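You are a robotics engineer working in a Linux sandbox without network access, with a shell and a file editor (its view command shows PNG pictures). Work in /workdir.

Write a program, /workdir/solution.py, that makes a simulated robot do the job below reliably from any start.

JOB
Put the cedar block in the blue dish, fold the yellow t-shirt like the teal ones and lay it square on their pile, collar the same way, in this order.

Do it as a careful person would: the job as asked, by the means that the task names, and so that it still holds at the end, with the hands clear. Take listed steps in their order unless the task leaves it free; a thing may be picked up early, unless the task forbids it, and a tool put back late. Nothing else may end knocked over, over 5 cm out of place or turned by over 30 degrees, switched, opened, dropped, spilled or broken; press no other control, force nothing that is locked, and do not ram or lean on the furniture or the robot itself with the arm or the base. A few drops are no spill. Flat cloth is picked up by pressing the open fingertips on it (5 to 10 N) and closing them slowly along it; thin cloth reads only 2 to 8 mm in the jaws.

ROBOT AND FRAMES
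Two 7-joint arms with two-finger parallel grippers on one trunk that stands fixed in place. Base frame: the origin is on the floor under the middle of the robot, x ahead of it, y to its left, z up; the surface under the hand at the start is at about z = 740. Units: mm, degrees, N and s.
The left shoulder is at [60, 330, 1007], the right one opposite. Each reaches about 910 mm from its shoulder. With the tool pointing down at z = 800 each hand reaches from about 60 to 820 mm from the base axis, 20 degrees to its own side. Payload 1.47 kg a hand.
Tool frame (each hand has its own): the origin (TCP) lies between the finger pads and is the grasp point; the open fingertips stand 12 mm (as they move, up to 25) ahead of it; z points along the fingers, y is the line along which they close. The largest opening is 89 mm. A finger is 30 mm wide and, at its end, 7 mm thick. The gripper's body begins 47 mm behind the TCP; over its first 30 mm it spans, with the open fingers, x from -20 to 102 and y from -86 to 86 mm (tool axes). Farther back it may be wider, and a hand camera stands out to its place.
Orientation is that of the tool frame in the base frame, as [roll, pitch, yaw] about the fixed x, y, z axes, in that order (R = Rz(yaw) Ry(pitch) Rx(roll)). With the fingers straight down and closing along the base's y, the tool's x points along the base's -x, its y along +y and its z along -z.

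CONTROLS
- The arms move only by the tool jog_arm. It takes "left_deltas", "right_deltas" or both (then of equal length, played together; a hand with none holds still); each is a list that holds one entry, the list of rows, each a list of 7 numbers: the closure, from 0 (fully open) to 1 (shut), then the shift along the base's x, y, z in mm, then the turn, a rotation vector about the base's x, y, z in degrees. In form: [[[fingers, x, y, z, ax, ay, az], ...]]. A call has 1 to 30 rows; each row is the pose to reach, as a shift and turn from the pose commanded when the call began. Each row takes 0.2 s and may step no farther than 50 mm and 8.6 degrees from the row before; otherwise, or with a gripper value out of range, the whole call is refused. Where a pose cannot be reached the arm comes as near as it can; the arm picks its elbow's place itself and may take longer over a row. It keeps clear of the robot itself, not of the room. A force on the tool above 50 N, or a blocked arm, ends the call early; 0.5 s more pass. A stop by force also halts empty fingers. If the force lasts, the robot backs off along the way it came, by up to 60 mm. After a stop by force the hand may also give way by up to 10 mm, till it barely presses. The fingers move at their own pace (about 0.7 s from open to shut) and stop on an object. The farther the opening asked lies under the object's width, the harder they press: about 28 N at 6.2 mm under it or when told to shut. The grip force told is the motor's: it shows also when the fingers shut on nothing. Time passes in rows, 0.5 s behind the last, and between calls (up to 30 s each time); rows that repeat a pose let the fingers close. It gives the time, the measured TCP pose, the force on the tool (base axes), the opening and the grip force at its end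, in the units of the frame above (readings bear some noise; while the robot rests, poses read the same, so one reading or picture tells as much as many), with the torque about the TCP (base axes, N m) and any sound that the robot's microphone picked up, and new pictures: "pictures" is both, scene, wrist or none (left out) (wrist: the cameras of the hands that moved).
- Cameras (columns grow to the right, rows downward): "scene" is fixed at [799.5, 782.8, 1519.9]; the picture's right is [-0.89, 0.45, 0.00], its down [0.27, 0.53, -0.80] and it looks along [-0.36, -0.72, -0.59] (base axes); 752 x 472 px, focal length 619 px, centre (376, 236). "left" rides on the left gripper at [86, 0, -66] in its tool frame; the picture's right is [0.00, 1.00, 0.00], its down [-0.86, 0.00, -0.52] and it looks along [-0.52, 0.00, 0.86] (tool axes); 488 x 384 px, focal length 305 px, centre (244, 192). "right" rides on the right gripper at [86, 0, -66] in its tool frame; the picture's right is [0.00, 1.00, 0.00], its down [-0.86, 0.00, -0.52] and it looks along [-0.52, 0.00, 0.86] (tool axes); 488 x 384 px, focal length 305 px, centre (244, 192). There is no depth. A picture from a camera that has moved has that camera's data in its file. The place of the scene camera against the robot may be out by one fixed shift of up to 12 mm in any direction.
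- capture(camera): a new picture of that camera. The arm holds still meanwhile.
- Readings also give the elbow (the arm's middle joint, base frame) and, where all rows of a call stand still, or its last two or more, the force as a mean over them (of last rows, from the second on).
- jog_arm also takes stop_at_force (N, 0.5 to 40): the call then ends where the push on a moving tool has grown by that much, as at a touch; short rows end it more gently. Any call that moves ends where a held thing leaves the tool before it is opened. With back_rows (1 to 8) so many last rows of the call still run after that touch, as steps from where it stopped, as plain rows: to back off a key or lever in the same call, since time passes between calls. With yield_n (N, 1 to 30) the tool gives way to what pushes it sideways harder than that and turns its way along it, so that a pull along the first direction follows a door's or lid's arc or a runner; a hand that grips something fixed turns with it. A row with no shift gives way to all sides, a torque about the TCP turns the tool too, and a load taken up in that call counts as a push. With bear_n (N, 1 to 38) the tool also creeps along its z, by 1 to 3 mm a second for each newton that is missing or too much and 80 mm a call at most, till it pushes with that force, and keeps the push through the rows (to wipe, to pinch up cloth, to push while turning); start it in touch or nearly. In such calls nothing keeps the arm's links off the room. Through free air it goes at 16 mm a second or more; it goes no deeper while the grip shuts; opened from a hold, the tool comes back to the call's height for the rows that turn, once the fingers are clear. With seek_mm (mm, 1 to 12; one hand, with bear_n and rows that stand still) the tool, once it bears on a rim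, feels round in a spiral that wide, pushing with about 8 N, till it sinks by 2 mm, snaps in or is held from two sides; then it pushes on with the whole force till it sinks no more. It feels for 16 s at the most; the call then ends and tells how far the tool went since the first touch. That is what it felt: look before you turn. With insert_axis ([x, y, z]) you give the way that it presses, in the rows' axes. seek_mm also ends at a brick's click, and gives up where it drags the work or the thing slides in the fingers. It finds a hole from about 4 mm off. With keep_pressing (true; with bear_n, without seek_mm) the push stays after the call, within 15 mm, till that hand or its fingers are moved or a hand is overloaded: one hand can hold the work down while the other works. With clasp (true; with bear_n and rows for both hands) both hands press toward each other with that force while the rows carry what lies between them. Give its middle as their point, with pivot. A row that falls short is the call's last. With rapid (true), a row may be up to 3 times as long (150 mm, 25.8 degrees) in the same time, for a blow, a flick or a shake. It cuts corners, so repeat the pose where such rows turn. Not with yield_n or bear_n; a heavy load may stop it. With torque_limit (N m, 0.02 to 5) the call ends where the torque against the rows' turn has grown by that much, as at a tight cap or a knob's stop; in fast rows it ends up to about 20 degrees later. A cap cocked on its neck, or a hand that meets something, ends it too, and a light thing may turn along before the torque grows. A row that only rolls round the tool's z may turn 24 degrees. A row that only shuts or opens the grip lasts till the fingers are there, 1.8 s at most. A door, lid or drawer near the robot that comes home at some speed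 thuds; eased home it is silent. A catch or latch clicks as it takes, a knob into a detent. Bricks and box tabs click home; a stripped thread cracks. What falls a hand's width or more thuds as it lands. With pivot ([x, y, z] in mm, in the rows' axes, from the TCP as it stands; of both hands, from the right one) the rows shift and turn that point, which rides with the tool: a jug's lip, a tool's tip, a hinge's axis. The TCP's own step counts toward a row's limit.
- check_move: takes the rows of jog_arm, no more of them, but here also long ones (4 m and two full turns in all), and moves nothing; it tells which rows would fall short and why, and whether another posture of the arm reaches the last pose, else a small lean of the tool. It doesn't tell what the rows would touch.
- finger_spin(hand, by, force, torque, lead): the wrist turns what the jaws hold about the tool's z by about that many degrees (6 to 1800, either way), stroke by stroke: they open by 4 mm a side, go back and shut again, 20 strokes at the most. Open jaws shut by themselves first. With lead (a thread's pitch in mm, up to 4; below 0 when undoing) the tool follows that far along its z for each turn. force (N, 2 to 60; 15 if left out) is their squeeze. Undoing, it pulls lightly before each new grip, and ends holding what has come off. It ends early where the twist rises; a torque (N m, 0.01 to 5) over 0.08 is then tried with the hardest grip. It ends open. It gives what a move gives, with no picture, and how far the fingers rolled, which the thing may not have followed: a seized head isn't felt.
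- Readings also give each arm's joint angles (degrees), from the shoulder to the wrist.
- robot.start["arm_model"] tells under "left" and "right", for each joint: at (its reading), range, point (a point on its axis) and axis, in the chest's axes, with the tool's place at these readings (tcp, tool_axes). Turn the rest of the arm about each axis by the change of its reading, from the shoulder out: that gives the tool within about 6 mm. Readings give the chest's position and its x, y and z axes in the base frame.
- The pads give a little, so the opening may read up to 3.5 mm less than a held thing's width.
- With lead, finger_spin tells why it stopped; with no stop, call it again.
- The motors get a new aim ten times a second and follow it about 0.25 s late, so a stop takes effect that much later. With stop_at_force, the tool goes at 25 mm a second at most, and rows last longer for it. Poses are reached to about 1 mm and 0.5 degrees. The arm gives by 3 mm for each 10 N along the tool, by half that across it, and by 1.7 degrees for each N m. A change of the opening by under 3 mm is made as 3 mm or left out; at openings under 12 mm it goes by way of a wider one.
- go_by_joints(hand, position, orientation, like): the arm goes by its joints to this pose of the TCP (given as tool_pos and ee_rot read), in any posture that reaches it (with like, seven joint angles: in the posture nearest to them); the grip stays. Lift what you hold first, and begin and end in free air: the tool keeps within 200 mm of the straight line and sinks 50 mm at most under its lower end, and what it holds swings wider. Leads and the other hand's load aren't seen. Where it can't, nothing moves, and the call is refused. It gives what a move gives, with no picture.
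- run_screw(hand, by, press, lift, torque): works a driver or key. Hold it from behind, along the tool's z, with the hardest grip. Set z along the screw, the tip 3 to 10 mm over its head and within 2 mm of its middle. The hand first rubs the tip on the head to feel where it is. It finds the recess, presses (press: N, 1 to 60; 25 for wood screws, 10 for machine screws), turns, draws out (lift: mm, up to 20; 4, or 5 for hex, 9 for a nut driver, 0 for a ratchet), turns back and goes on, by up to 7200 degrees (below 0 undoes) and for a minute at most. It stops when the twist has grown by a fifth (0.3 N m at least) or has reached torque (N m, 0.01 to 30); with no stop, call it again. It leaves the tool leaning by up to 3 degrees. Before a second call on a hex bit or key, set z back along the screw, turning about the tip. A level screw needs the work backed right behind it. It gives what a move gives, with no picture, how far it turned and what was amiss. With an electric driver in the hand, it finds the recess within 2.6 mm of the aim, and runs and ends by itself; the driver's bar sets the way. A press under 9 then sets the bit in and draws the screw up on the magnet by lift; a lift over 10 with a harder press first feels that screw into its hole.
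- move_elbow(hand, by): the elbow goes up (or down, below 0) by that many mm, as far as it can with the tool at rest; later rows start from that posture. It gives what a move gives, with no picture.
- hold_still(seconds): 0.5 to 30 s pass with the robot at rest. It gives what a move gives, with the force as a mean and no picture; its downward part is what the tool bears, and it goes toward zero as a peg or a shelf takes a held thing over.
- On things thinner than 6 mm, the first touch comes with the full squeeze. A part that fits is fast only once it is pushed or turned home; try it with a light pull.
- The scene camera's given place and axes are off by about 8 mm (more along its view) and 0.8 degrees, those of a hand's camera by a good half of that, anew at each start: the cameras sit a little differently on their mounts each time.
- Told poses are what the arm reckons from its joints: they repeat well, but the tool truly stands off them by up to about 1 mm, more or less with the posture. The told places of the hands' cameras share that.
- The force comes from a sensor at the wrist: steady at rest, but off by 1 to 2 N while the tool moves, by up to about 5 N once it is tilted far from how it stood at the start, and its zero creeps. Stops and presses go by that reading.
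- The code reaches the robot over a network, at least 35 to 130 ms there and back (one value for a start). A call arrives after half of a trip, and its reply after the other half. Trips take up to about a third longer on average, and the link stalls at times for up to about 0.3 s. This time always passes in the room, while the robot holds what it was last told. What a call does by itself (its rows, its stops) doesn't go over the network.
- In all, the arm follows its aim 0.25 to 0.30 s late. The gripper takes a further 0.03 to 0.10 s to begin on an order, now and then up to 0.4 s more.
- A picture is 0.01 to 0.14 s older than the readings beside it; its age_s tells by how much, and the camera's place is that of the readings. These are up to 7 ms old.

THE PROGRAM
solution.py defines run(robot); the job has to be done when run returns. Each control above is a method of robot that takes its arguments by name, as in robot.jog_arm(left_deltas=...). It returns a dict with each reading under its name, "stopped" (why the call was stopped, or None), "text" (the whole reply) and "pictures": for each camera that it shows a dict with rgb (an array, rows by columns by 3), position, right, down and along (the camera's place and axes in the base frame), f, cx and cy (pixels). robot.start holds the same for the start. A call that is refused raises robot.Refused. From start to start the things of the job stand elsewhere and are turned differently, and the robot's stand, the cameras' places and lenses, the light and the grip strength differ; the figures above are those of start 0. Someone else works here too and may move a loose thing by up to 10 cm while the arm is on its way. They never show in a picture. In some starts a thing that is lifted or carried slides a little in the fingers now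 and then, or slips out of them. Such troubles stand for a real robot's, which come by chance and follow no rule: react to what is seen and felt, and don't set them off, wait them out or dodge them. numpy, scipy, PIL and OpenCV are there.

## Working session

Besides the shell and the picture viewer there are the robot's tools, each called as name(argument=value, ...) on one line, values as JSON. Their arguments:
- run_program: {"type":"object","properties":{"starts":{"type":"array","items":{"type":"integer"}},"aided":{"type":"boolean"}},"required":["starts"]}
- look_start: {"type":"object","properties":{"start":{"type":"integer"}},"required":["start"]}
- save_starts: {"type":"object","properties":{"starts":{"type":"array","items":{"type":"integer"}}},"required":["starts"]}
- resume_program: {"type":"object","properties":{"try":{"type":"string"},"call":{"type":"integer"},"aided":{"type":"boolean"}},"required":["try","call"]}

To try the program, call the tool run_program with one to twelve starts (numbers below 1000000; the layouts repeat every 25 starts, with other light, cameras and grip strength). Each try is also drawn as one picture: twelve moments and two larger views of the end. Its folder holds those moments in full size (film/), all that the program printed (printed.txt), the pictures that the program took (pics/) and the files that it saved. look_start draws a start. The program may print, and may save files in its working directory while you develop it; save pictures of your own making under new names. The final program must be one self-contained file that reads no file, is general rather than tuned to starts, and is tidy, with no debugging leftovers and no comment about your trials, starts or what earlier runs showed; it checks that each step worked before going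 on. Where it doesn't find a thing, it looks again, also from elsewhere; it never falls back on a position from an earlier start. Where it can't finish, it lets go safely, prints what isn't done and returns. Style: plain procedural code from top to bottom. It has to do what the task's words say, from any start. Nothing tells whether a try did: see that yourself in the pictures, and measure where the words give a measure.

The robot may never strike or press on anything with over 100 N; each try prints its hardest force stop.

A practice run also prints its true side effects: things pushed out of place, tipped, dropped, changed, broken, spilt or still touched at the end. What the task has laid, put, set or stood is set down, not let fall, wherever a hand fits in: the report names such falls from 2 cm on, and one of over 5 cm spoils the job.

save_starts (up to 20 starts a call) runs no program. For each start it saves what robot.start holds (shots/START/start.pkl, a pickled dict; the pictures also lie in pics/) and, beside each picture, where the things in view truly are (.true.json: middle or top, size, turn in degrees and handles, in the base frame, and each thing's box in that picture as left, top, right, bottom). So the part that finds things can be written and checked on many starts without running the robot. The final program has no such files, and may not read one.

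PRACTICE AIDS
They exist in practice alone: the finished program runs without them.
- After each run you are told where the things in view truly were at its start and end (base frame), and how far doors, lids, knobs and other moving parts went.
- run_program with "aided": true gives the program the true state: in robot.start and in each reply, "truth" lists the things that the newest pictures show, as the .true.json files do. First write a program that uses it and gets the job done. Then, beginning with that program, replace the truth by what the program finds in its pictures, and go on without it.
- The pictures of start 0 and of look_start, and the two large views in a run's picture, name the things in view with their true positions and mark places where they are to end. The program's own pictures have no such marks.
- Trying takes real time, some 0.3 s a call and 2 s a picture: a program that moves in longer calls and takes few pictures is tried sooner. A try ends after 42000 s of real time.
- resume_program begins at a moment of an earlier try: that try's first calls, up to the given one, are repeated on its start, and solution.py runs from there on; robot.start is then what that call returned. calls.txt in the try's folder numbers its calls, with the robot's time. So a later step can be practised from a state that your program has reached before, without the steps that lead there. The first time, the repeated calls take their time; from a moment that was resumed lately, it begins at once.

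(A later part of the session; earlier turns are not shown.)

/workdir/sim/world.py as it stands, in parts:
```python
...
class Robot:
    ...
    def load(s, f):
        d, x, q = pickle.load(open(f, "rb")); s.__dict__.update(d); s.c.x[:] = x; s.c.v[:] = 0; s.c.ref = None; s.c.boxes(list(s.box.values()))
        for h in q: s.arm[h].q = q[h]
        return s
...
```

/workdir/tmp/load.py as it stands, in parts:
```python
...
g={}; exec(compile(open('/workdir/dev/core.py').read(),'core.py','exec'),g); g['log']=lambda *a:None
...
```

```bash
cd /workdir; cat tmp/sum.py tmp/grid.py tmp/load.py tmp/lg.sh tmp/gm.py; python3 tmp/sum.py 012; cat sim/cloth.py | head -150
```

```text
import sys,glob,re,ast,os
tot=[]
for d in sorted(glob.glob('/workdir/tmp/%s/*_*'%sys.argv[1])+glob.glob('/workdir/runs/%s_*'%sys.argv[1]),key=lambda d:[int(x) for x in re.findall(r'\d+',d.split('/')[-1])]):
    L=open(d+'/log.txt').read().splitlines(); st=[l for l in L if '=====' in l and "['" in l]
    if not st: continue
    steps=ast.literal_eval(re.search(r"\['.*?'\]",st[-1]).group(0)); ok=[l for l in L if 'on pile' in l]
    print(d.split('/')[-1].ljust(5),len(steps),' '.join(dict(heap='',strand='s',diagonal='D',side='S',flat='H',halved='F',piled='P',lost='x')[s] for s in steps),'|',[o[14:] for o in ok], sorted({l.split('!! ')[1].split(':')[0] for l in L if '!!' in l}))
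import sys,glob,cv2,numpy as np
out,sc,per,pat=sys.argv[1],float(sys.argv[2]),int(sys.argv[3]),sys.argv[4]; rows=[]
for d in sys.argv[5:]:
    fs=sorted(glob.glob(d+'/'+pat)); fs=[f for f in fs if not f.endswith('v01.png')]
    ims=[cv2.resize(cv2.imread(f),None,fx=sc,fy=sc,interpolation=cv2.INTER_AREA) for f in fs]
    if not ims: continue
    for im,f in zip(ims,fs): cv2.putText(im,d.split('/')[-1].replace('start','')+(' '+f.split('/')[-1][:-4] if pat[0]!='v' else ''),(4,im.shape[0]-5),0,.45,(255,255,255))
    ims+=[ims[0]*0]*(-len(ims)%per); rows+=[np.hstack(ims[i:i+per]) for i in range(0,len(ims),per)]
cv2.imwrite(out,np.vstack(rows))
import pickle,glob,sys,os,numpy as np,cv2
os.chdir('/workdir/tmp')
g={}; exec(compile(open('/workdir/dev/core.py').read(),'core.py','exec'),g); g['log']=lambda *a:None
def load(f):
    d=pickle.load(open(f,'rb'))
    for s in d['shots']: s['rgb']=s['rgb'].astype('f4')
    g['room'].clear(); g['room'].update({k:(v.astype('f4') if isinstance(v,np.ndarray) and v.ndim==2 else v) for k,v in d['room'].items()})
    return d
#!/bin/bash
# lg.sh dir from to [all]
awk "/===== $2 /,/===== $3 /" $1/log.txt | { [ -n "$4" ] && cat || grep -v '      |'; } | sed 's/np.float64//g; s/array//g; s/ area .*//; s/hand would fall short//g; s/another posture.*//' | cut -c1-${W:-200}
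import sys,cv2,numpy as np
out,per=sys.argv[1],int(sys.argv[2]); ims=[]
for f in sys.argv[3:]:
    im=cv2.imread(f); h=cv2.cvtColor(im,cv2.COLOR_BGR2HSV); m=((h[...,0]>16)&(h[...,0]<30)&(h[...,1]>120)&(h[...,2]>70)).astype('u1'); m=cv2.morphologyEx(m,cv2.MORPH_OPEN,np.ones((5,5)))
    n,l,st,c=cv2.connectedComponentsWithStats(m); k=1+st[1:,4].argmax() if n>1 else 0; x,y,w,hh=st[k,:4]
    im=cv2.resize(cv2.getRectSubPix(im,(240,240),(float(x+w/2),float(y+hh/2-10))),None,fx=2,fy=2,interpolation=cv2.INTER_CUBIC); cv2.putText(im,f.split('start')[-1],(4,16),0,.55,(255,255,255),1); ims.append(im)
ims+=[ims[0]*0]*(-len(ims)%per); cv2.imwrite(out,np.vstack([np.hstack(ims[i:i+per]) for i in range(0,len(ims),per)]))
012_start0 12  s s s D s D F s D S S | [] []
012_start3 12  s s D x s D s D S F s | [] []
012_start8 12  s s D S s D S H H F P | ['off [  6.  -1.  -3. -14.] out [15.  1.  5.  5.] 0.99 [-61.   2.   1.]'] []
012_start9 12  s s D S S F s s D S H | [] []
012_start17 12  s s s s s s s s s s s | [] []
012_start20 12  s s D S H F P s s s D | ['off [  7.  -1.  -6. -19.] out [8. 1. 4. 1.] 1.0 [-64.  -9.  -1.]'] []
import numpy as np, cv2
from scipy.spatial import Delaunay
from jit import Jit
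HALF = np.array([(0, 12), (30, 9), (56, 0), (105, 22), (155, 52), (253, 153), (213, 212), (170, 200), (170, 467), (0, 467)], float)
SEAM = [0, 0, 1, 1, 1, 0, 1, 1, 0]
OUTLINE = np.vstack([HALF, HALF[-2:0:-1] * [-1, 1]])

def mesh(sp=18.):
    seam = SEAM + SEAM[::-1]; pts = []; on = []
    for k in range(len(OUTLINE)):
        a, b = OUTLINE[k], OUTLINE[(k + 1) % len(OUTLINE)]; n = max(1, round(np.linalg.norm(b - a) / sp))
        for i in range(n): pts.append(a + (b - a) * i / n); on.append(seam[k] or (i == 0 and seam[k - 1]))
    cnt = OUTLINE.astype("f4"); rng = np.random.default_rng(0); nb = len(pts)
    for r in range(50):
        for c in range(-20, 21):
            p = np.array([(c + r % 2 / 2) * sp, 467 - r * sp * .866]) + rng.normal(0, .8, 2)
            if cv2.pointPolygonTest(cnt, tuple(p), True) > sp * .5: pts.append(p); on.append(0)
    pts = np.array(pts); on = np.array(on, bool)
    for it in range(4):
        T = Delaunay(pts).simplices; T = T[[cv2.pointPolygonTest(cnt, tuple(c), True) > 1 for c in pts[T].mean(1)]]
        if it < 3:
            acc = np.zeros_like(pts); n = np.zeros(len(pts))
            for a in range(3): np.add.at(acc, T[:, a], pts[T].sum(1) - pts[T[:, a]]); np.add.at(n, T[:, a], 2)
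            pts[nb:] = (acc / n[:, None])[nb:]
    return pts, np.zeros(len(pts)), T, T

SRC = """
def obstacle():
    q = p - OC[k]
    l = dot(q, OU[k]) * (1, 0, 0) + dot(q, OV[k]) * (0, 1, 0) + q * (0, 0, 1)
    if not anygt(abs(l), OH[k] + W(OR[k])):
        ee = l - min(max(l, -OH[k]), OH[k])
        d = sqrt(dot(ee, ee)) + 1e-9
        pen = W(OR[k]) - d
        if pen > 0.0:
            ee = ee / d
            n = X(ee) * OU[k] + Y(ee) * OV[k] + ee * (0, 0, 1)
            p = p + n * min(pen, 0.5)
            t = p - P[i]
            t = t - n * dot(t, n)
            p = p - t * min(1.0, X(OR[k]) * pen / (sqrt(dot(t, t)) + 1e-12))
def cell():
    g = (p - (-300, -1500, 300)) * 0.05
    g = min(max(g, 1.0), (77, 125, 61))
def span():
    p = lo
    cell()
    x0 = int(X(g))
    y0 = int(Y(g))
    z0 = int(Z(g))
    p = hi
    cell()
    x1 = int(X(g)) + 1
    y1 = int(Y(g)) + 1
    z1 = int(Z(g)) + 1
def insert():
    cell()
    c = (int(X(g)) << 13) + (int(Y(g)) << 6) + int(Z(g))
    NEXT[i] = HEAD[c]
    HEAD[c] = i
    CELL[i] = c
def broad():
    for i in range(N[0]):
        p = XX[i]
        insert()
    m = 0
    for t in range(N[3]):
        a = T[t * 3]
        b = T[t * 3 + 1]
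        c = T[t * 3 + 2]
        lo = min(XX[a], XX[b], XX[c]) - WIDE
        hi = max(XX[a], XX[b], XX[c]) + WIDE
        n = cross(XX[b] - XX[a], XX[c] - XX[a])
        n = n / sqrt(dot(n, n) + 1e-9)
        span()
        for x in range(x0, x1):
            for y in range(y0, y1):
                for z in range(z0, z1):
                    j = HEAD[(x << 13) + (y << 6) + z]
                    while j >= 0:
                        if not (anygt(XX[j], hi) or anygt(lo, XX[j]) or j == a or j == b or j == c):
                            if abs(dot(XX[j] - XX[a], n)) < WIDE and m < 399000:
                                VT[m] = t
                                VT[m + 1] = j
                                m += 2
                        j = NEXT[j]
    N[4] = m
    for i in range(N[0]):
        HEAD[CELL[i]] = -1
    for i in range(N[1]):
        p = (XX[E[i * 2]] + XX[E[i * 2 + 1]]) * 0.5
        LO[i] = min(XX[E[i * 2]], XX[E[i * 2 + 1]])
        HI[i] = max(XX[E[i * 2]], XX[E[i * 2 + 1]])
        insert()
    m = 0
    for i in range(N[1]):
        a = E[i * 2]
        b = E[i * 2 + 1]
        l = LO[i] - WIDE
        h = HI[i] + WIDE
        lo = l - 7.0
        hi = h + 7.0
        span()
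        for x in range(x0, x1):
            for y in range(y0, y1):
                for z in range(z0, z1):
                    j = HEAD[(x << 13) + (y << 6) + z]
                    while j > i:
                        if not (anygt(LO[j], h) or anygt(l, HI[j])):
                            c = E[j * 2]
                            e = E[j * 2 + 1]
                            if a != c and a != e and b != c and b != e and m < 799000:
                                segs()
                                ss = min(max(ss, 0.0), 1.0)
                                tt = min(max((B12 * ss + F2) / A22, 0.0), 1.0)
                                ss = min(max((B12 * tt - F1) / A11, 0.0), 1.0)
                                dv = r + d1 * ss - d2 * tt
                                if dot(dv, dv) < WIDE * WIDE:
                                    EE[m] = i
                                    EE[m + 1] = j
                                    m += 2
                        j = NEXT[j]
    N[5] = m
    for i in range(N[1]):
        HEAD[CELL[i]] = -1
def segs():
    d1 = XX[b] - XX[a]
    d2 = XX[e] - XX[c]
    r = XX[a] - XX[c]
    A11 = dot(d1, d1)
    A22 = dot(d2, d2)
    B12 = dot(d1, d2)
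    F1 = dot(d1, r)
    F2 = dot(d2, r)
    den = 1.0 / (A11 * A22 - B12 * B12 + 1e-6)
    ss = (B12 * F2 - F1 * A22) * den
    tt = (A11 * F2 - B12 * F1) * den
def keep():
    rv = X(w) * V[a] + Y(w) * V[b] + Z(w) * V[c] + W(w) * V[e]
    if dist + min(dot(rv, n), 0.0) * AHEAD < THICK + 0.35 and m < 59000:
        CI[m * 4] = a
        CI[m * 4 + 1] = b
        CI[m * 4 + 2] = c
        CI[m * 4 + 3] = e
        CW[m] = w
        CN[m] = n
        CS[m] = 1.0 / dot(w, w)
        m += 1
def narrow():
    m = 0
```

```bash
cd /workdir; python3 tmp/grid.py tmp/a.png 0.62 6 'v*.png' runs/012_start20 runs/012_start8 runs/012_start9; python3 tmp/grid.py tmp/b.png 0.62 6 'v*.png' runs/012_start0 runs/012_start3 runs/012_start17
```

```text
(no output)
```

View /workdir/tmp/a.png

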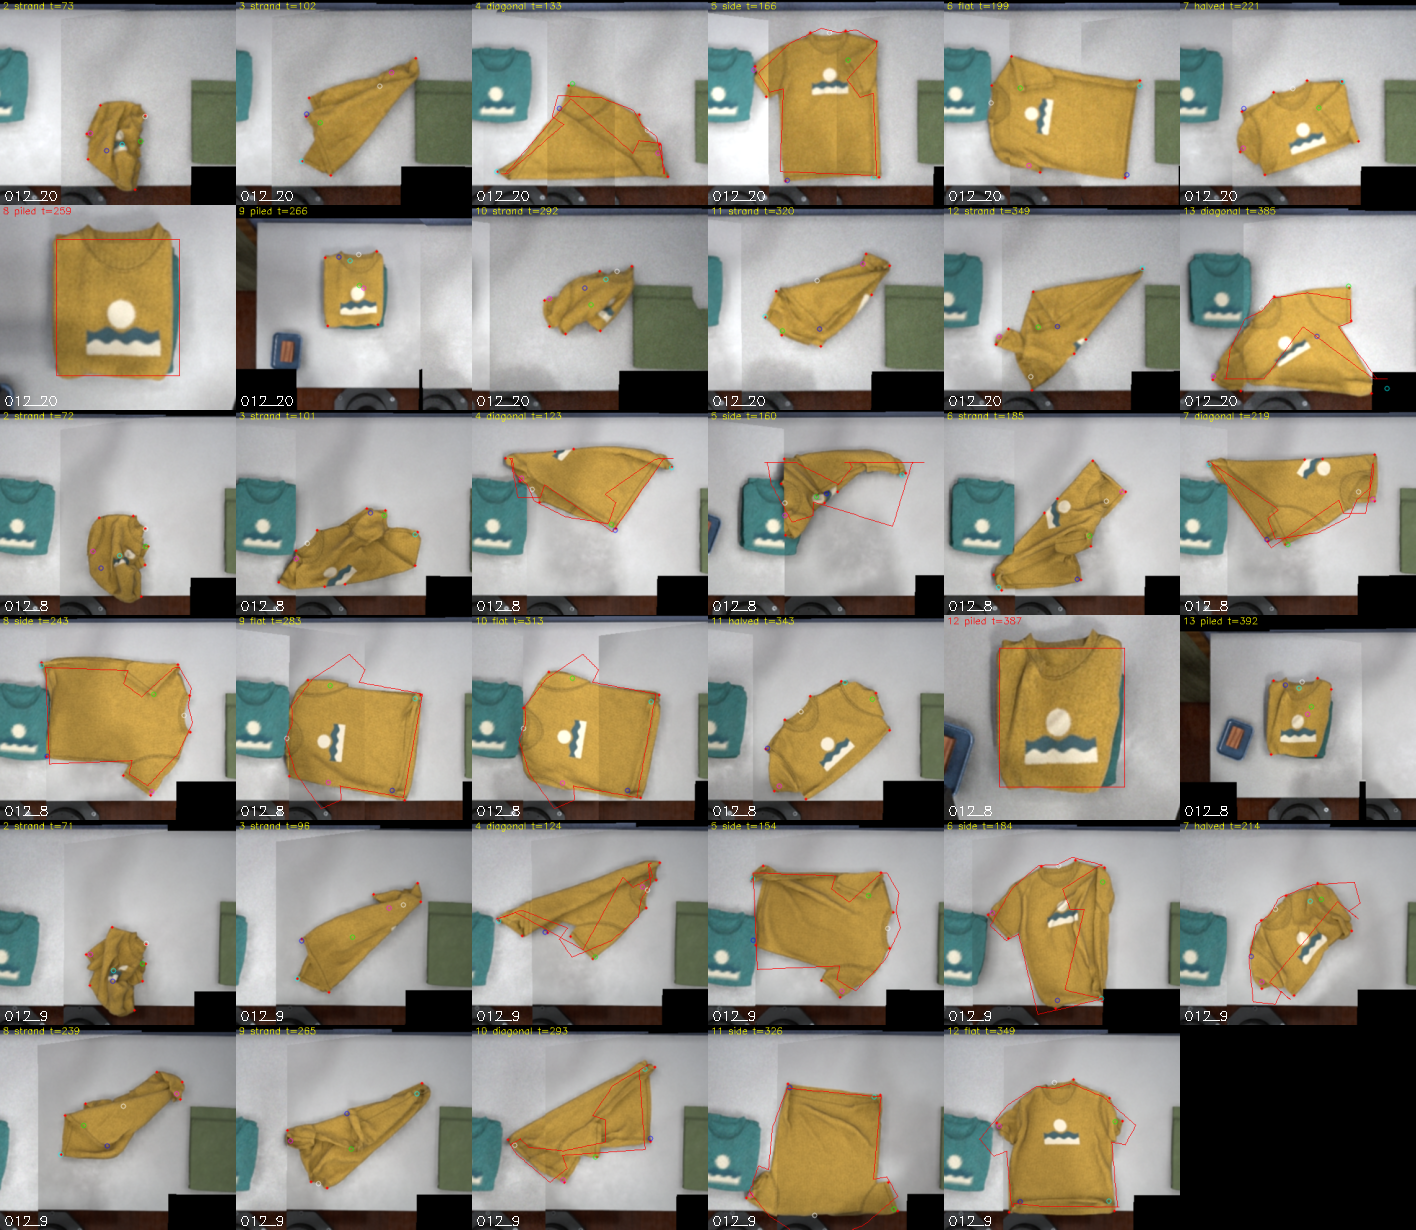

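View /workdir/tmp/b.png

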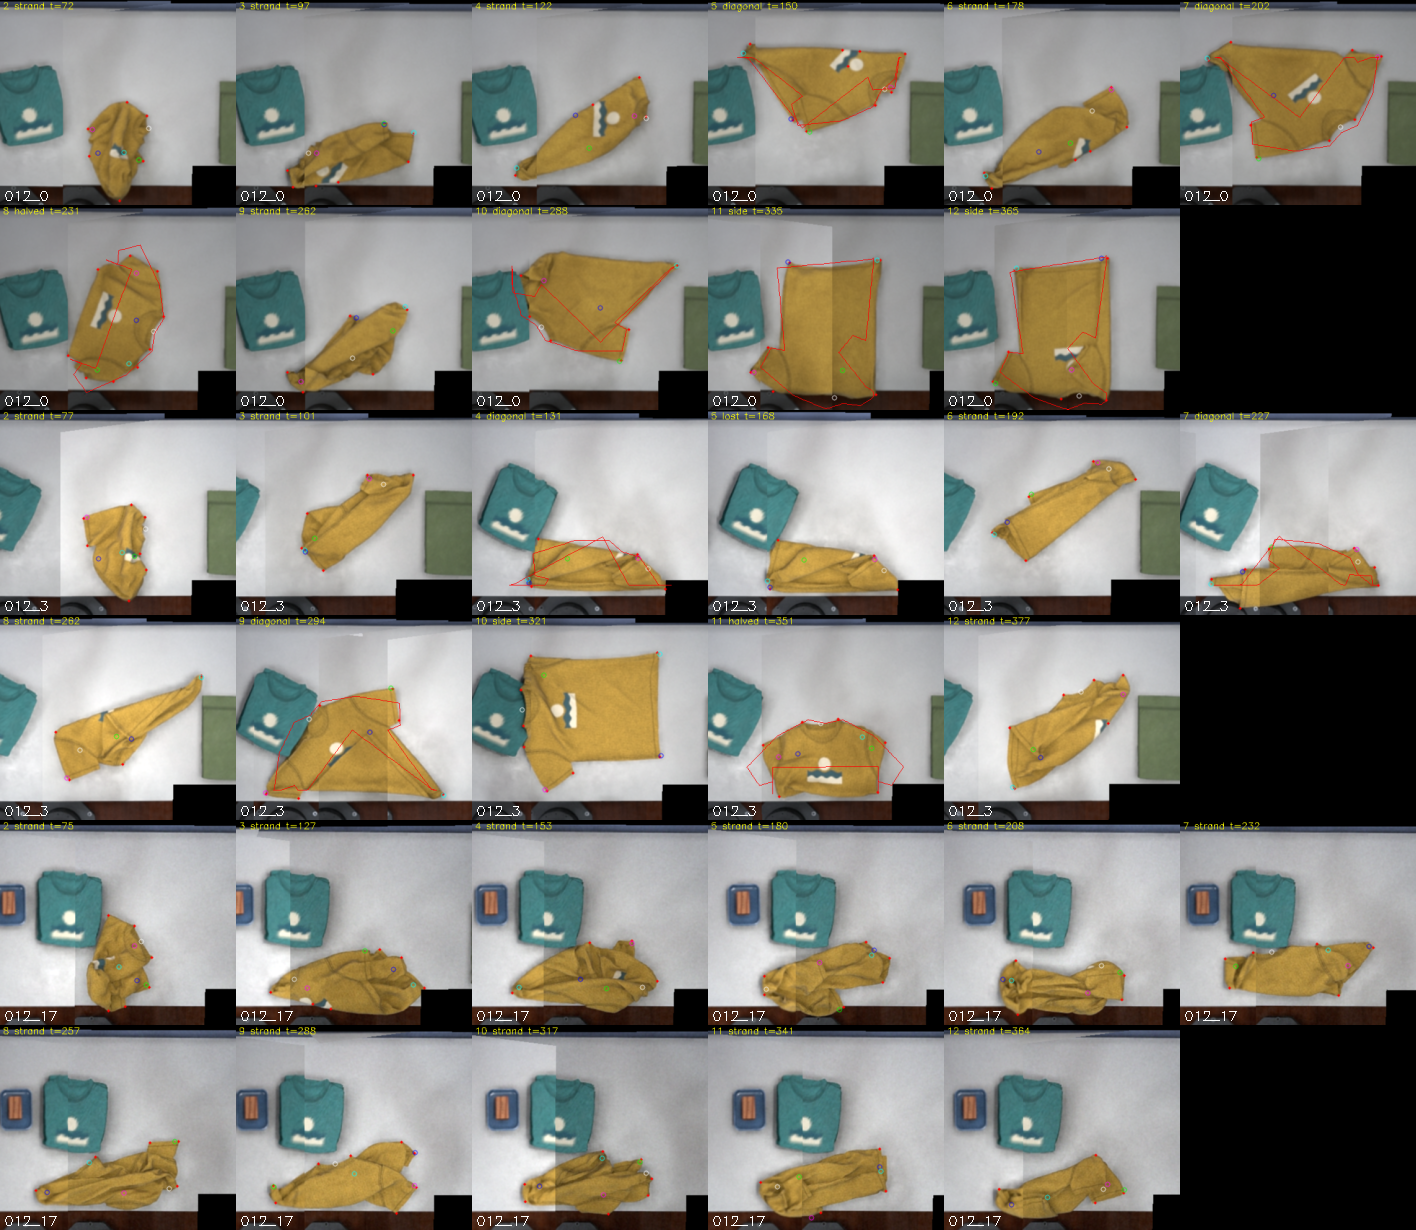

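```bash
cd /workdir; W=230 tmp/lg.sh runs/012_start17 3 5 all | head -70; for k in 0 3 7 12 17 21; do python3 -c "
import json;d=json.load(open('shots/$k/pics/000_scene.json'));print({k:v for k,v in d.items() if k in('position','along')})"; done
```

```text
127.8 ===== 3 ['heap', 'strand', 'strand']
127.8 strand (([456., -12.]), (105.6415344106032), np.float32(0.7115236)) (([ 470., -508.]), (-86.15916009763349), np.float32(0.69528234)) 496.2
127.8 check 3 every row is in reach
127.8 diagonal cost 35 held 1 drop 320 ((34.82522457126359), ([ 452., -464.]), 50, -1, 320)
127.8 check 11 left : row 5, 6, 7, 8, 9 (row 5: joint 1 at its end (1 is at the shoulder); short by 49.0 mm and 7.0 degrees; 
127.8 diagonal cost 40 held 1 drop 320 ((39.267810968223635), ([ 452., -440.]), 40, -1, 320)
127.8 check 11 left : row 5, 6, 7, 8, 9 (row 5: joint 1 at its end (1 is at the shoulder); short by 24.0 mm and 2.0 degrees; 
127.8 diagonal cost 42 held 1 drop 320 ((42.070509769951784), ([ 452., -512.]), 60, -1, 360)
127.8 check 11 left : row 5, 6, 7, 8, 9, 10 (row 5: joint 1 at its end (1 is at the shoulder); short by 92.0 mm and 13.0 degrees; 
127.8 diagonal cost 57 held 1 drop 320 ((56.65599286070278), ([ 452., -440.]), 30, -1, 256.0)
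127.8 check 10 left : row 5, 6, 7, 8, 9, 10 (row 5: joint 1 at its end (1 is at the shoulder); short by 186.0 mm and 17.0 degrees; 
127.8 diagonal cost 69 held 1 drop 320 ((68.80514528414956), ([ 716., -296.]), 0, 1, 256.0)
127.8 check 10 left : row 5, 6, 7, 8 (row 5: joint 1 at its end (1 is at the shoulder); short by 37.0 mm and 4.0 degrees; 
127.8 diagonal cost 74 held 1 drop 320 ((73.44723717548844), ([ 716., -272.]), 10, 1, 256.0)
127.8 check 10 left : row 5, 6, 7, 8 (row 5: joint 1 at its end (1 is at the shoulder); short by 18.0 mm and 1.0 degrees; 
127.8 diagonal cost 84 held 1 drop 320 ((83.51316390009934), ([ 452., -440.]), 20, -1, 320)
127.8 check 10 left : row 5, 6, 7, 8, 9, 10 (row 5: joint 1 at its end (1 is at the shoulder); short by 157.0 mm and 10.0 degrees; 
127.8 diagonal cost 91 held 1 drop 320 ((90.6098729196005), ([ 740., -248.]), 20, 1, 256.0)
127.8 check 10 left : row 5, 6, 7, 8 (row 5: joint 1 at its end (1 is at the shoulder); short by 11.0 mm and 1.0 degrees; 
127.8 diagonal cost 97 held 1 drop 320 ((96.33790218403259), ([ 524., -488.]), 70, -1, 320)
127.8 check 12 left : row 5, 6, 7, 8, 9, 10, 11 (row 5: joint 1 at its end (1 is at the shoulder); short by 3.0 mm and 0.0 degrees; 
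127.8 diagonal cost 98 held 1 drop 320 ((97.19617466217007), ([ 452., -368.]), 10, -1, 320)
127.8 check 10 left : row 5, 6, 7, 8, 9, 10 (row 5: joint 1 at its end (1 is at the shoulder); short by 86.0 mm and 3.0 degrees; 
127.8 diagonal cost 106 held 1 drop 320 ((105.356465040171), ([ 452., -320.]), 0, -1, 320)
127.8 check 10 left : row 5, 7, 8, 9, 10 (row 5: joint 1 at its end (1 is at the shoulder); short by 13.0 mm and 0.0 degrees; 
127.8 diagonal cost 118 held 1 drop 320 ((117.93930744099785), ([ 452., -272.]), -10, -1, 320)
127.8 check 10 left : row 8, 9, 10 (row 8: joint 1 at its end (1 is at the shoulder); short by 111.0 mm and 1.0 degrees; 
132.7       | l [390, 527, 1250] w88.8 f[0, 0, 0] q[72, -73, -30, 104, -58, 108, 19] r [478, -278, 1296] w88.8 f[-1, 1, 0] q[20, -28, -6, 102, -11, 72, 14] 
132.7 pinch {'right': (([ 469., -486.]), -86, (0.))}
136.0       | l [391, 527, 1250] w88.8 f[0, 0, 0] q[72, -73, -30, 104, -58, 107, 19] r [468, -487, 768] w40.5 f[0, 0, 0] q[-6, 16, -14, 136, 8, 30, 59] 
138.8       | l [391, 527, 1250] w88.8 f[0, 0, 0] q[72, -73, -30, 104, -58, 107, 19] r [469, -487, 767] w3.7 f[-1, 0, 6] q[-6, 16, -14, 136, 8, 29, 59] 
138.8 plan 0.45 [ 572. -560.] -80 1 570
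142.5       | l [391, 527, 1250] w88.8 f[0, 0, 0] q[72, -73, -30, 104, -58, 107, 19] r [568, -594, 1328] w3.2 f[-1, 1, -1] q[-13, 14, -21, 48, 7, 90, 56] 
147.8       | l [391, 527, 1250] w88.8 f[0, 0, 0] q[72, -73, -30, 104, -58, 107, 19] r [472, 3, 780] w3.2 f[0, -1, 1] q[31, 27, 9, 115, -6, 39, 129] 
149.7       | l [391, 527, 1250] w88.8 f[0, 0, 0] q[72, -73, -30, 104, -58, 107, 19] r [473, 2, 851] w44.4 f[0, 0, 0] q[30, 19, 9, 113, -4, 48, 127] 
153.8       | l [477, 131, 1295] w88.8 f[0, 0, 0] q[96, -26, -39, 91, -45, 87, 50] r [478, -280, 1296] w88.8 f[0, 1, 0] q[30, -29, -12, 103, -17, 72, 18] 
153.8 ===== 4 ['heap', 'strand', 'strand', 'strand']
153.8 strand (([454.,  28.]), (110.28750208649888), np.float32(0.6844548)) (([ 492., -440.]), (-92.87937148335577), np.float32(0.63573086)) 469.54
153.8 check 3 every row is in reach
153.8 diagonal cost 35 held 4 drop 320 ((34.8030430305235), ([ 452., -464.]), 50, -1, 320)
153.8 check 11 left : row 6, 7, 8, 9 (row 6: joint 1 at its end (1 is at the shoulder); short by 243.0 mm and 26.0 degrees; 
153.8 diagonal cost 40 held 4 drop 320 ((39.2568940922116), ([ 452., -440.]), 40, -1, 320)
153.8 check 11 left : row 6, 7, 8, 9 (row 6: joint 1 at its end (1 is at the shoulder); short by 192.0 mm and 17.0 degrees; 
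153.8 diagonal cost 42 held 4 drop 320 ((42.031164198500534), ([ 452., -512.]), 60, -1, 360)
153.8 check 11 left : row 5, 6, 7, 8, 9, 10 (row 5: joint 1 at its end (1 is at the shoulder); short by 40.0 mm and 4.0 degrees; 
153.8 diagonal cost 57 held 4 drop 320 ((56.651684121337134), ([ 452., -440.]), 30, -1, 256.0)
153.8 check 10 left : row 5, 6, 7, 8, 9, 10 (row 5: joint 1 at its end (1 is at the shoulder); short by 160.0 mm and 12.0 degrees; 
153.8 diagonal cost 69 held 4 drop 320 ((68.80515016524758), ([ 716., -296.]), 0, 1, 256.0)
153.8 check 10 left : row 5, 6, 7, 8 (row 5: joint 1 at its end (1 is at the shoulder); short by 34.0 mm and 3.0 degrees; 
153.8 diagonal cost 74 held 4 drop 320 ((73.44714647677637), ([ 716., -272.]), 10, 1, 256.0)
153.8 check 10 left : row 5, 6, 7, 8 (row 5: joint 1 at its end (1 is at the shoulder); short by 17.0 mm and 1.0 degrees; 
153.8 diagonal cost 84 held 4 drop 320 ((83.51204960719988), ([ 452., -440.]), 20, -1, 320)
153.8 check 10 left : row 5, 6, 7, 8, 9, 10 (row 5: joint 1 at its end (1 is at the shoulder); short by 134.0 mm and 7.0 degrees; 
153.8 diagonal cost 91 held 4 drop 320 ((90.60875862670103), ([ 740., -248.]), 20, 1, 256.0)
153.8 check 10 left : row 5, 6, 7, 8 (row 5: joint 1 at its end (1 is at the shoulder); short by 11.0 mm and 1.0 degrees; 
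153.8 diagonal cost 97 held 4 drop 320 ((96.27425037798564), ([ 524., -488.]), 70, -1, 320)
153.8 check 12 left : row 6, 7, 8, 9, 10, 11 (row 6: joint 1 at its end (1 is at the shoulder); short by 132.0 mm and 17.0 degrees; 
153.8 diagonal cost 98 held 4 drop 320 ((97.19608396345801), ([ 452., -368.]), 10, -1, 320)
153.8 check 10 left : row 5, 6, 7, 8, 9, 10 (row 5: joint 1 at its end (1 is at the shoulder); short by 72.0 mm and 1.0 degrees; 
153.8 diagonal cost 106 held 4 drop 320 ((105.35646992126904), ([ 452., -320.]), 0, -1, 320)
153.8 check 10 left : row 5, 7, 8, 9, 10 (row 5: joint 1 at its end (1 is at the shoulder); short by 10.0 mm and 1.0 degrees; 
153.8 diagonal cost 118 held 4 drop 320 ((117.9397227254301), ([ 452., -272.]), -10, -1, 320)
153.8 check 10 left : row 8, 9, 10 (row 8: joint 1 at its end (1 is at the shoulder); short by 113.0 mm and 1.0 degrees; 
158.0       | l [390, 529, 1249] w88.8 f[0, -1, 0] q[72, -73, -30, 104, -59, 108, 19] r [478, -280, 1296] w88.8 f[0, 0, 0] q[30, -29, -12, 103, -17, 72, 18] 
158.0 pinch {'right': (([ 493., -418.]), -86, (0.))}
161.6       | l [390, 528, 1249] w88.8 f[0, 0, 0] q[72, -73, -30, 104, -59, 108, 19] r [493, -418, 768] w40.5 f[0, 0, 1] q[9, 17, -20, 135, 11, 30, 67] 
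164.3       | l [390, 528, 1250] w88.8 f[0, 0, 0] q[72, -73, -30, 104, -59, 108, 19] r [495, -418, 768] w4.4 f[0, 0, 7] q[9, 17, -20, 135, 12, 29, 66] 
164.3 plan 0.45 [ 572. -560.] -80 1 570
168.2       | l [390, 528, 1249] w88.8 f[0, 0, 0] q[72, -73, -30, 104, -59, 108, 19] r [566, -595, 1327] w4.4 f[-1, 0, -1] q[-7, 16, -31, 48, 11, 90, 54] 
173.5       | l [390, 528, 1250] w88.8 f[0, 0, 0] q[72, -73, -30, 104, -59, 108, 19] r [474, 2, 780] w4.4 f[0, -1, 1] q[41, 27, -2, 114, 1, 39, 125] 
{'position': [799.5, 782.8, 1519.9], 'along': [-0.3603, -0.7192, -0.594]}
{'position': [585.9, -1026.6, 1745.4], 'along': [-0.0551, 0.7149, -0.6971]}
{'position': [666.4, -1121.8, 1679.0], 'along': [-0.1756, 0.733, -0.6572]}
{'position': [689.3, -1272.5, 1727.8], 'along': [-0.1731, 0.6892, -0.7035]}
{'position': [623.9, 437.4, 1526.4], 'along': [-0.0993, -0.6773, -0.729]}
{'position': [424.3, -503.5, 1601.9], 'along': [0.2406, 0.5967, -0.7656]}
```

```bash
cd /workdir; cat > tmp/t1.py <<'E'
exec(open('/workdir/tmp/load.py').read())
g['log']=print
for f in ['012_start20/s05','012_start20/s06','012_start8/s09','012_start9/s12','012_start3/s10','012_start3/s11','012_start0/s07']:
    d=load('/workdir/runs/%s.pkl'%f); v=g['top_view'](d['shots'],745); sh=g['patches'](v,g['YELLOW'],-70)[0]
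    print(f,[np.percentile(s['rgb'].mean(2),80).round(2) for s in d['shots']]); c=g['find_print'](v,sh)
    m=g['ndi'].binary_erosion(sh,iterations=4); print([b.sum()*4 for b in g['blobs'](g['pale'](v,.28)&m)], 'sat of yellow',np.percentile(v[m][:,1],[1,3,5,8,50]).round(2))
E
python3 tmp/t1.py; grep -n "print\|chest\|body" runs/012_start20/log.txt | head -20
```

```text
012_start20/s05 [np.float32(1.01), np.float32(0.92), np.float32(0.94), np.float32(0.94)]
[np.int64(5120)] sat of yellow [0.13 0.22 0.49 0.61 0.64]
012_start20/s06 [np.float32(0.94), np.float32(0.92), np.float32(0.9), np.float32(0.95)]
print [ 531. -208.] 81.4 sun 44 -3 band [ 42. 113.] 3732 1372
[np.int64(3732), np.int64(1372)] sat of yellow [0.12 0.21 0.44 0.61 0.64]
012_start8/s09 [np.float32(0.92), np.float32(0.96), np.float32(0.9), np.float32(0.91)]
print [ 495. -262.] 84.9 sun 50 0 band [ 33. 120.] 2884 1348
[np.int64(2884), np.int64(1348), np.int64(192), np.int64(116)] sat of yellow [0.13 0.19 0.36 0.61 0.63]
012_start9/s12 [np.float32(0.87), np.float32(0.93)]
print [ 589. -255.] -3.3 sun 45 6 band [ 42. 113.] 2940 1200
[np.int64(2940), np.int64(1200), np.int64(224)] sat of yellow [0.14 0.22 0.47 0.61 0.64]
012_start3/s10 [np.float32(0.8), np.float32(0.95)]
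print [ 602. -170.] 92.2 sun 44 -3 band [ 41. 112.] 3044 1200
[np.int64(3044), np.int64(1200), np.int64(104)] sat of yellow [0.15 0.27 0.53 0.61 0.64]
012_start3/s11 [np.float32(0.94), np.float32(0.96)]
print [ 384. -268.] -4.6 sun 48 5 band [ 35. 110.] 2492 1192
[np.int64(2492), np.int64(1192), np.int64(224), np.int64(96)] sat of yellow [0.13 0.16 0.22 0.37 0.64]
012_start0/s07 [np.float32(0.76), np.float32(0.77)]
print [ 676. -346.] -142.7 sun 42 5 band [ 40. 113.] 3620 1280
[np.int64(3620), np.int64(1280)] sat of yellow [0.13 0.18 0.35 0.61 0.64]
36: 46.9 print [542.  78.] -0.6 sun 53 1 band [ 32. 120.] 3356 1932
119:199.9 print [ 531. -208.] 81.4 sun 44 -3 band [ 42. 113.] 3732 1372
120:199.9 chest [1. 1. 1.]
121:199.9 body [ -8.  -7.  -5.  -5.  -7. -12. -15. -14. -14. -13.]
135:221.6 print [ 445. -310.] 18.7 sun 46 -1 band [ 43. 116.] 3844 1364
136:221.6 chest [1. 1. 1.]
140:225.8 print [544.  77.] -0.5 sun 54 1 band [ 29. 120.] 3192 1808
153:259.8 print [563.  63.] -1.6 sun 53 5 band [ 29. 117.] 2892 1500
159:266.0 print [573.  65.] 4.0 sun 48 -1 band [ 44. 116.] 3736 1456
234:385.8 print [ 431. -155.] 33.2 sun 39 3 band [ 35. 119.] 3488 1364
235:385.8 chest [1. 1. 1.]
236:385.8 body [ 3.  1. -1. -4.]
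```

```bash
cd /workdir; for k in 20 8 9 3 0; do echo "== $k"; grep -h "taut\|pinch {\|=====\|fit \|halved [0-9]" runs/012_start$k/log.txt | sed 's/np.float64//g; s/array//g; s/ area .*//; s/=====.*, /===== /' | cut -c1-150 | tr '\n' ';' | sed 's/;[ 0-9.]*=====/\n=====/g; s/;[ ]*[0-9.]* /; /g' | cut -c1-330; echo; done
```

```text
== 20
 49.0 ===== 1 ['heap']
===== 'strand']; pinch {'right': (([ 551., -282.]), 41, (0.))}
===== 'strand']; pinch {'left': (([ 394., -221.]), -49, (0.)), 'right': (([ 700., -555.]), -49, (0.))}; taut 453 525 524 False
===== 'diagonal']; fit 0.92 [448. 155.] [  89. -158.] 25; pinch {'left': (([355.,  50.]), -54, (0.)), 'right': (([ 576., -252.]), -51, (0.))}; taut 373 401 403 False
===== 'side']; fit 0.94 [448. 155.] [ 71. 140.] 25; pinch {'left': (([ 343., -151.]), -90, (0.)), 'right': (([ 355., -423.]), -87, (0.))}; taut 271 300 335 True
===== 'flat']; pinch {'left': (([ 383., -239.]), -10, (0.)), 'right': (([ 659., -280.]), -10, (0.))}
===== 'halved']; halved 238.51 [1. 1.]; pinch {'left': (([ 544., -167.]), 19, (0.)), 'right': (([ 381., -222.]), 19, 24)}
===== 8 packet
===== 'piled']; pinch {'right': (([737.,  14.]), -13, (16.))}
===== 'strand']; pinch {'right': (([ 532., -307.]), -42, (0.))}
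===== 'strand']; pinch {'right': (([ 549., -197.]), 100, (0.))}
===== 'strand']; pinch {'left': (([ 464., -101.]), -62, (0.)), 'right': (([ 685., -536.]), -63, (0.))}; taut 487 532 533 False
===== 'diagonal']; fit 0.84 [162. 231.] [ 448. -155.] 50; pinch {'left': (([ 608., -208.]), 1, (22.)), 'right': (([ 315., -391.]), 32, (-12.))}; taut 344 396 403 True;

== 8
 49.5 ===== 1 ['heap']
===== 'strand']; pinch {'right': (([ 542., -274.]), 32, (0.))}
===== 'strand']; pinch {'left': (([359., -71.]), -73, (0.)), 'right': (([ 499., -482.]), -69, (0.))}; taut 433 524 524 False
===== 'diagonal']; fit 0.83 [ 59. 118.] [ 448. -155.] 50; pinch {'left': (([ 600., -249.]), -62, (24.)), 'right': (([ 735., -556.]), -68, (4.))}; taut 331 398 403 True
===== 'side']; fit 0.45 [30. 25.] [448. 155.] 120; pinch {'right': (([ 716., -412.]), 58, (0.))}
===== 'strand']; pinch {'left': (([346., -71.]), -40, (0.)), 'right': (([ 722., -355.]), -37, (0.))}; taut 470 525 524 False
===== 'diagonal']; fit 0.88 [448. 155.] [  59. -118.] 0; pinch {'left': (([730., -72.]), -76, (32.)), 'right': (([ 543., -391.]), 58, (0.))}; taut 357 402 403 False
===== 'side']; fit 0.9 [448. 155.] [ 71. 140.] 25; pinch {'left': (([ 465., -108.]), -67, 30), 'right': (([742., -95.]), 4, (6.))}; pinch {'left': (([ 473., -118.]), -67, 30)}; taut 254 307 335 True
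===== 'flat']; fit 0.9 [448. 155.] [ 448. -155.] 50; pinch {'left': (([ 331., -461.]), -81, (40.)), 'right': (([ 635., -505.]), -7, (0.))}; taut 290 319 335 True
===== 'flat']; fit 0.92 [448. 155.] [ 448. -155.] 50; pinch {'left': (([ 358., -308.]), -10, (0.)), 'right': (([ 646., -361.]), -8, (0.))}
===== 'halved']; halved 249.97 [1. 1.]; pinch {'left': (([ 492., -229.]), 38, (0.)), 'right': (([ 358., -346.]), 42, 24)}
===== 12 packet
===== 'piled']; pinch {'right': (([682., -49.]), -1, (0.))};

== 9
 48.4 ===== 1 ['heap']
===== 'strand']; pinch {'right': (([ 591., -276.]), 21, (0.))}
===== 'strand']; pinch {'left': (([ 453., -215.]), -54, (0.)), 'right': (([ 733., -574.]), -50, (4.))}; taut 456 522 524 False
===== 'diagonal']; fit 0.78 [448. 155.] [  89. -158.] 80; pinch {'left': (([639., -64.]), -99, (0.)), 'right': (([ 582., -402.]), 77, (0.))}; taut 341 402 403 False
===== 'side']; fit 0.87 [448. 155.] [ 71. 140.] 25; pinch {'left': (([766., -36.]), -62, (30.)), 'right': (([ 768., -415.]), -82, (8.))}; taut 372 404 404 False
===== 'side']; fit 0.9 [444.  51.] [ 71. 140.] 0; pinch {'left': (([ 557., -155.]), -74, (0.)), 'right': (([ 620., -398.]), -77, (0.))}
===== 'halved']; halved 230.45 [0.81 0.  ]; fit 0.79 [310. 148.] [ 310. -148.] 80; pinch {'right': (([ 435., -152.]), -20, (0.))}
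===== 'strand']; pinch {'right': (([ 553., -218.]), -52, (0.))}
===== 'strand']; pinch {'left': (([ 468., -217.]), -48, (0.)), 'right': (([ 749., -554.]), -48, (6.))}; taut 438 518 524 True
===== 'diagonal']; fit 0.79 [23. 51.] [ 448. -155.] 80; pinch {'left': (([ 473., -224.]), -63, (0.)), 'right': (([ 596., -489.]), -66, (0.))}; taut 291 322 321 False
===== 'side']; fit 0.87 [162. 231.] [448. 155.] 25; pinch {'left': (([ 748., -135.]), -64, (42.)), 'right': (([ 714., -404.]), 79, (0.))}; taut 262 303 335 True
===== 'flat']; fit 0.88 [420. 154.] [ 448. -155.] 50; pinch {'left': (([ 545., -116.]), -93, (0.)), 'right': (([ 528., -400.]), -89, (0.))};

== 3
 51.8 ===== 1 ['heap']
===== 'strand']; pinch {'right': (([ 585., -362.]), -13, (0.))}
===== 'strand']; pinch {'left': (([ 473., -235.]), -59, (0.)), 'right': (([ 688., -557.]), -55, (0.))}; taut 388 437 524 True
===== 'diagonal']; fit 0.78 [336. 149.] [ 144. -212.] 120; pinch {'left': (([359.,  -1.]), -8, (0.)), 'right': (([476., -19.]), -8, (0.))}; pinch {'right': (([466., -26.]), -8, (0.))}; pinch {'right': (([456., -32.]), -8, (0.))}
===== 'lost']; pinch {'right': (([ 346., -371.]), 52, (-8.))}
===== 'strand']; pinch {'left': (([ 519., -156.]), -67, (0.)), 'right': (([ 695., -575.]), -66, (0.))}; taut 455 523 524 False
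===== 'diagonal']; fit 0.61 [448. 155.] [  71. -140.] 120; pinch {'right': (([359.,  53.]), 72, (0.))}
===== 'strand']; pinch {'left': (([ 401., -192.]), -52, (0.)), 'right': (([ 697., -598.]), -53, (0.))}; taut 504 548 548 False
===== 'diagonal']; fit 0.87 [162. 231.] [ 448. -155.] 25; pinch {'left': (([ 633., -210.]), 2, (32.)), 'right': (([ 341., -459.]), 40, (0.))}; taut 377 407 408 False
===== 'side']; pinch {'left': (([ 461., -227.]), -74, 30), 'right': (([ 748., -217.]), 4, (0.))}
===== 'halved']; halved 238.15 [0.12 1.  ]; fit 0.83 [310. 148.] [ 310. -148.] 80; pinch {'right': (([481., -89.]), 60, (0.))}
===== 'strand']; pinch {'left': (([ 371., -224.]), -46, (0.)), 'right': (([ 697., -559.]), -45, (0.))}; taut 468 525 524 False;

== 0
 48.7 ===== 1 ['heap']
===== 'strand']; pinch {'right': (([ 609., -309.]), -13, (0.))}
===== 'strand']; pinch {'right': (([ 512., -439.]), -54, (0.))}
===== 'strand']; pinch {'left': (([403., -58.]), -54, (0.)), 'right': (([ 690., -430.]), -54, (0.))}; taut 469 523 524 False
===== 'diagonal']; fit 0.83 [448. 155.] [  71. -140.] 50; pinch {'right': (([ 798., -105.]), 22, (18.))}
===== 'strand']; pinch {'left': (([393., -66.]), -55, (0.)), 'right': (([ 656., -452.]), -57, (0.))}; taut 467 524 524 False
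===== 'diagonal']; fit 0.85 [448. 155.] [ 162. -231.] 25; pinch {'left': (([ 625., -193.]), -53, (16.)), 'right': (([ 788., -408.]), -51, (10.))}
===== 'halved']; halved 242.04 [0.56 1.  ]; fit 0.86 [310. 148.] [ 310. -148.] 80; pinch {'right': (([ 774., -308.]), 7, (2.))}
===== 'strand']; pinch {'left': (([409., -69.]), -59, (0.)), 'right': (([ 613., -416.]), -59, (0.))}; taut 402 498 524 True
===== 'diagonal']; fit 0.88 [108. 176.] [ 448. -155.] 0; pinch {'left': (([ 512., -282.]), -49, (16.)), 'right': (([ 759., -569.]), -49, (8.))}; taut 377 403 403 False
===== 'side']; fit 0.91 [ 59. 118.] [448. 155.] 25; pinch {'left': (([ 374., -200.]), 1, (0.)), 'right': (([ 753., -195.]), 1, (0.))}; taut 379 402 404 False
===== 'side']; fit 0.91 [48. 95.] [448. 155.] 25; pinch {'left': (([ 735., -175.]), -52, (48.)), 'right': (([ 768., -443.]), -79, (6.))}; taut 260 314 335 True;
```

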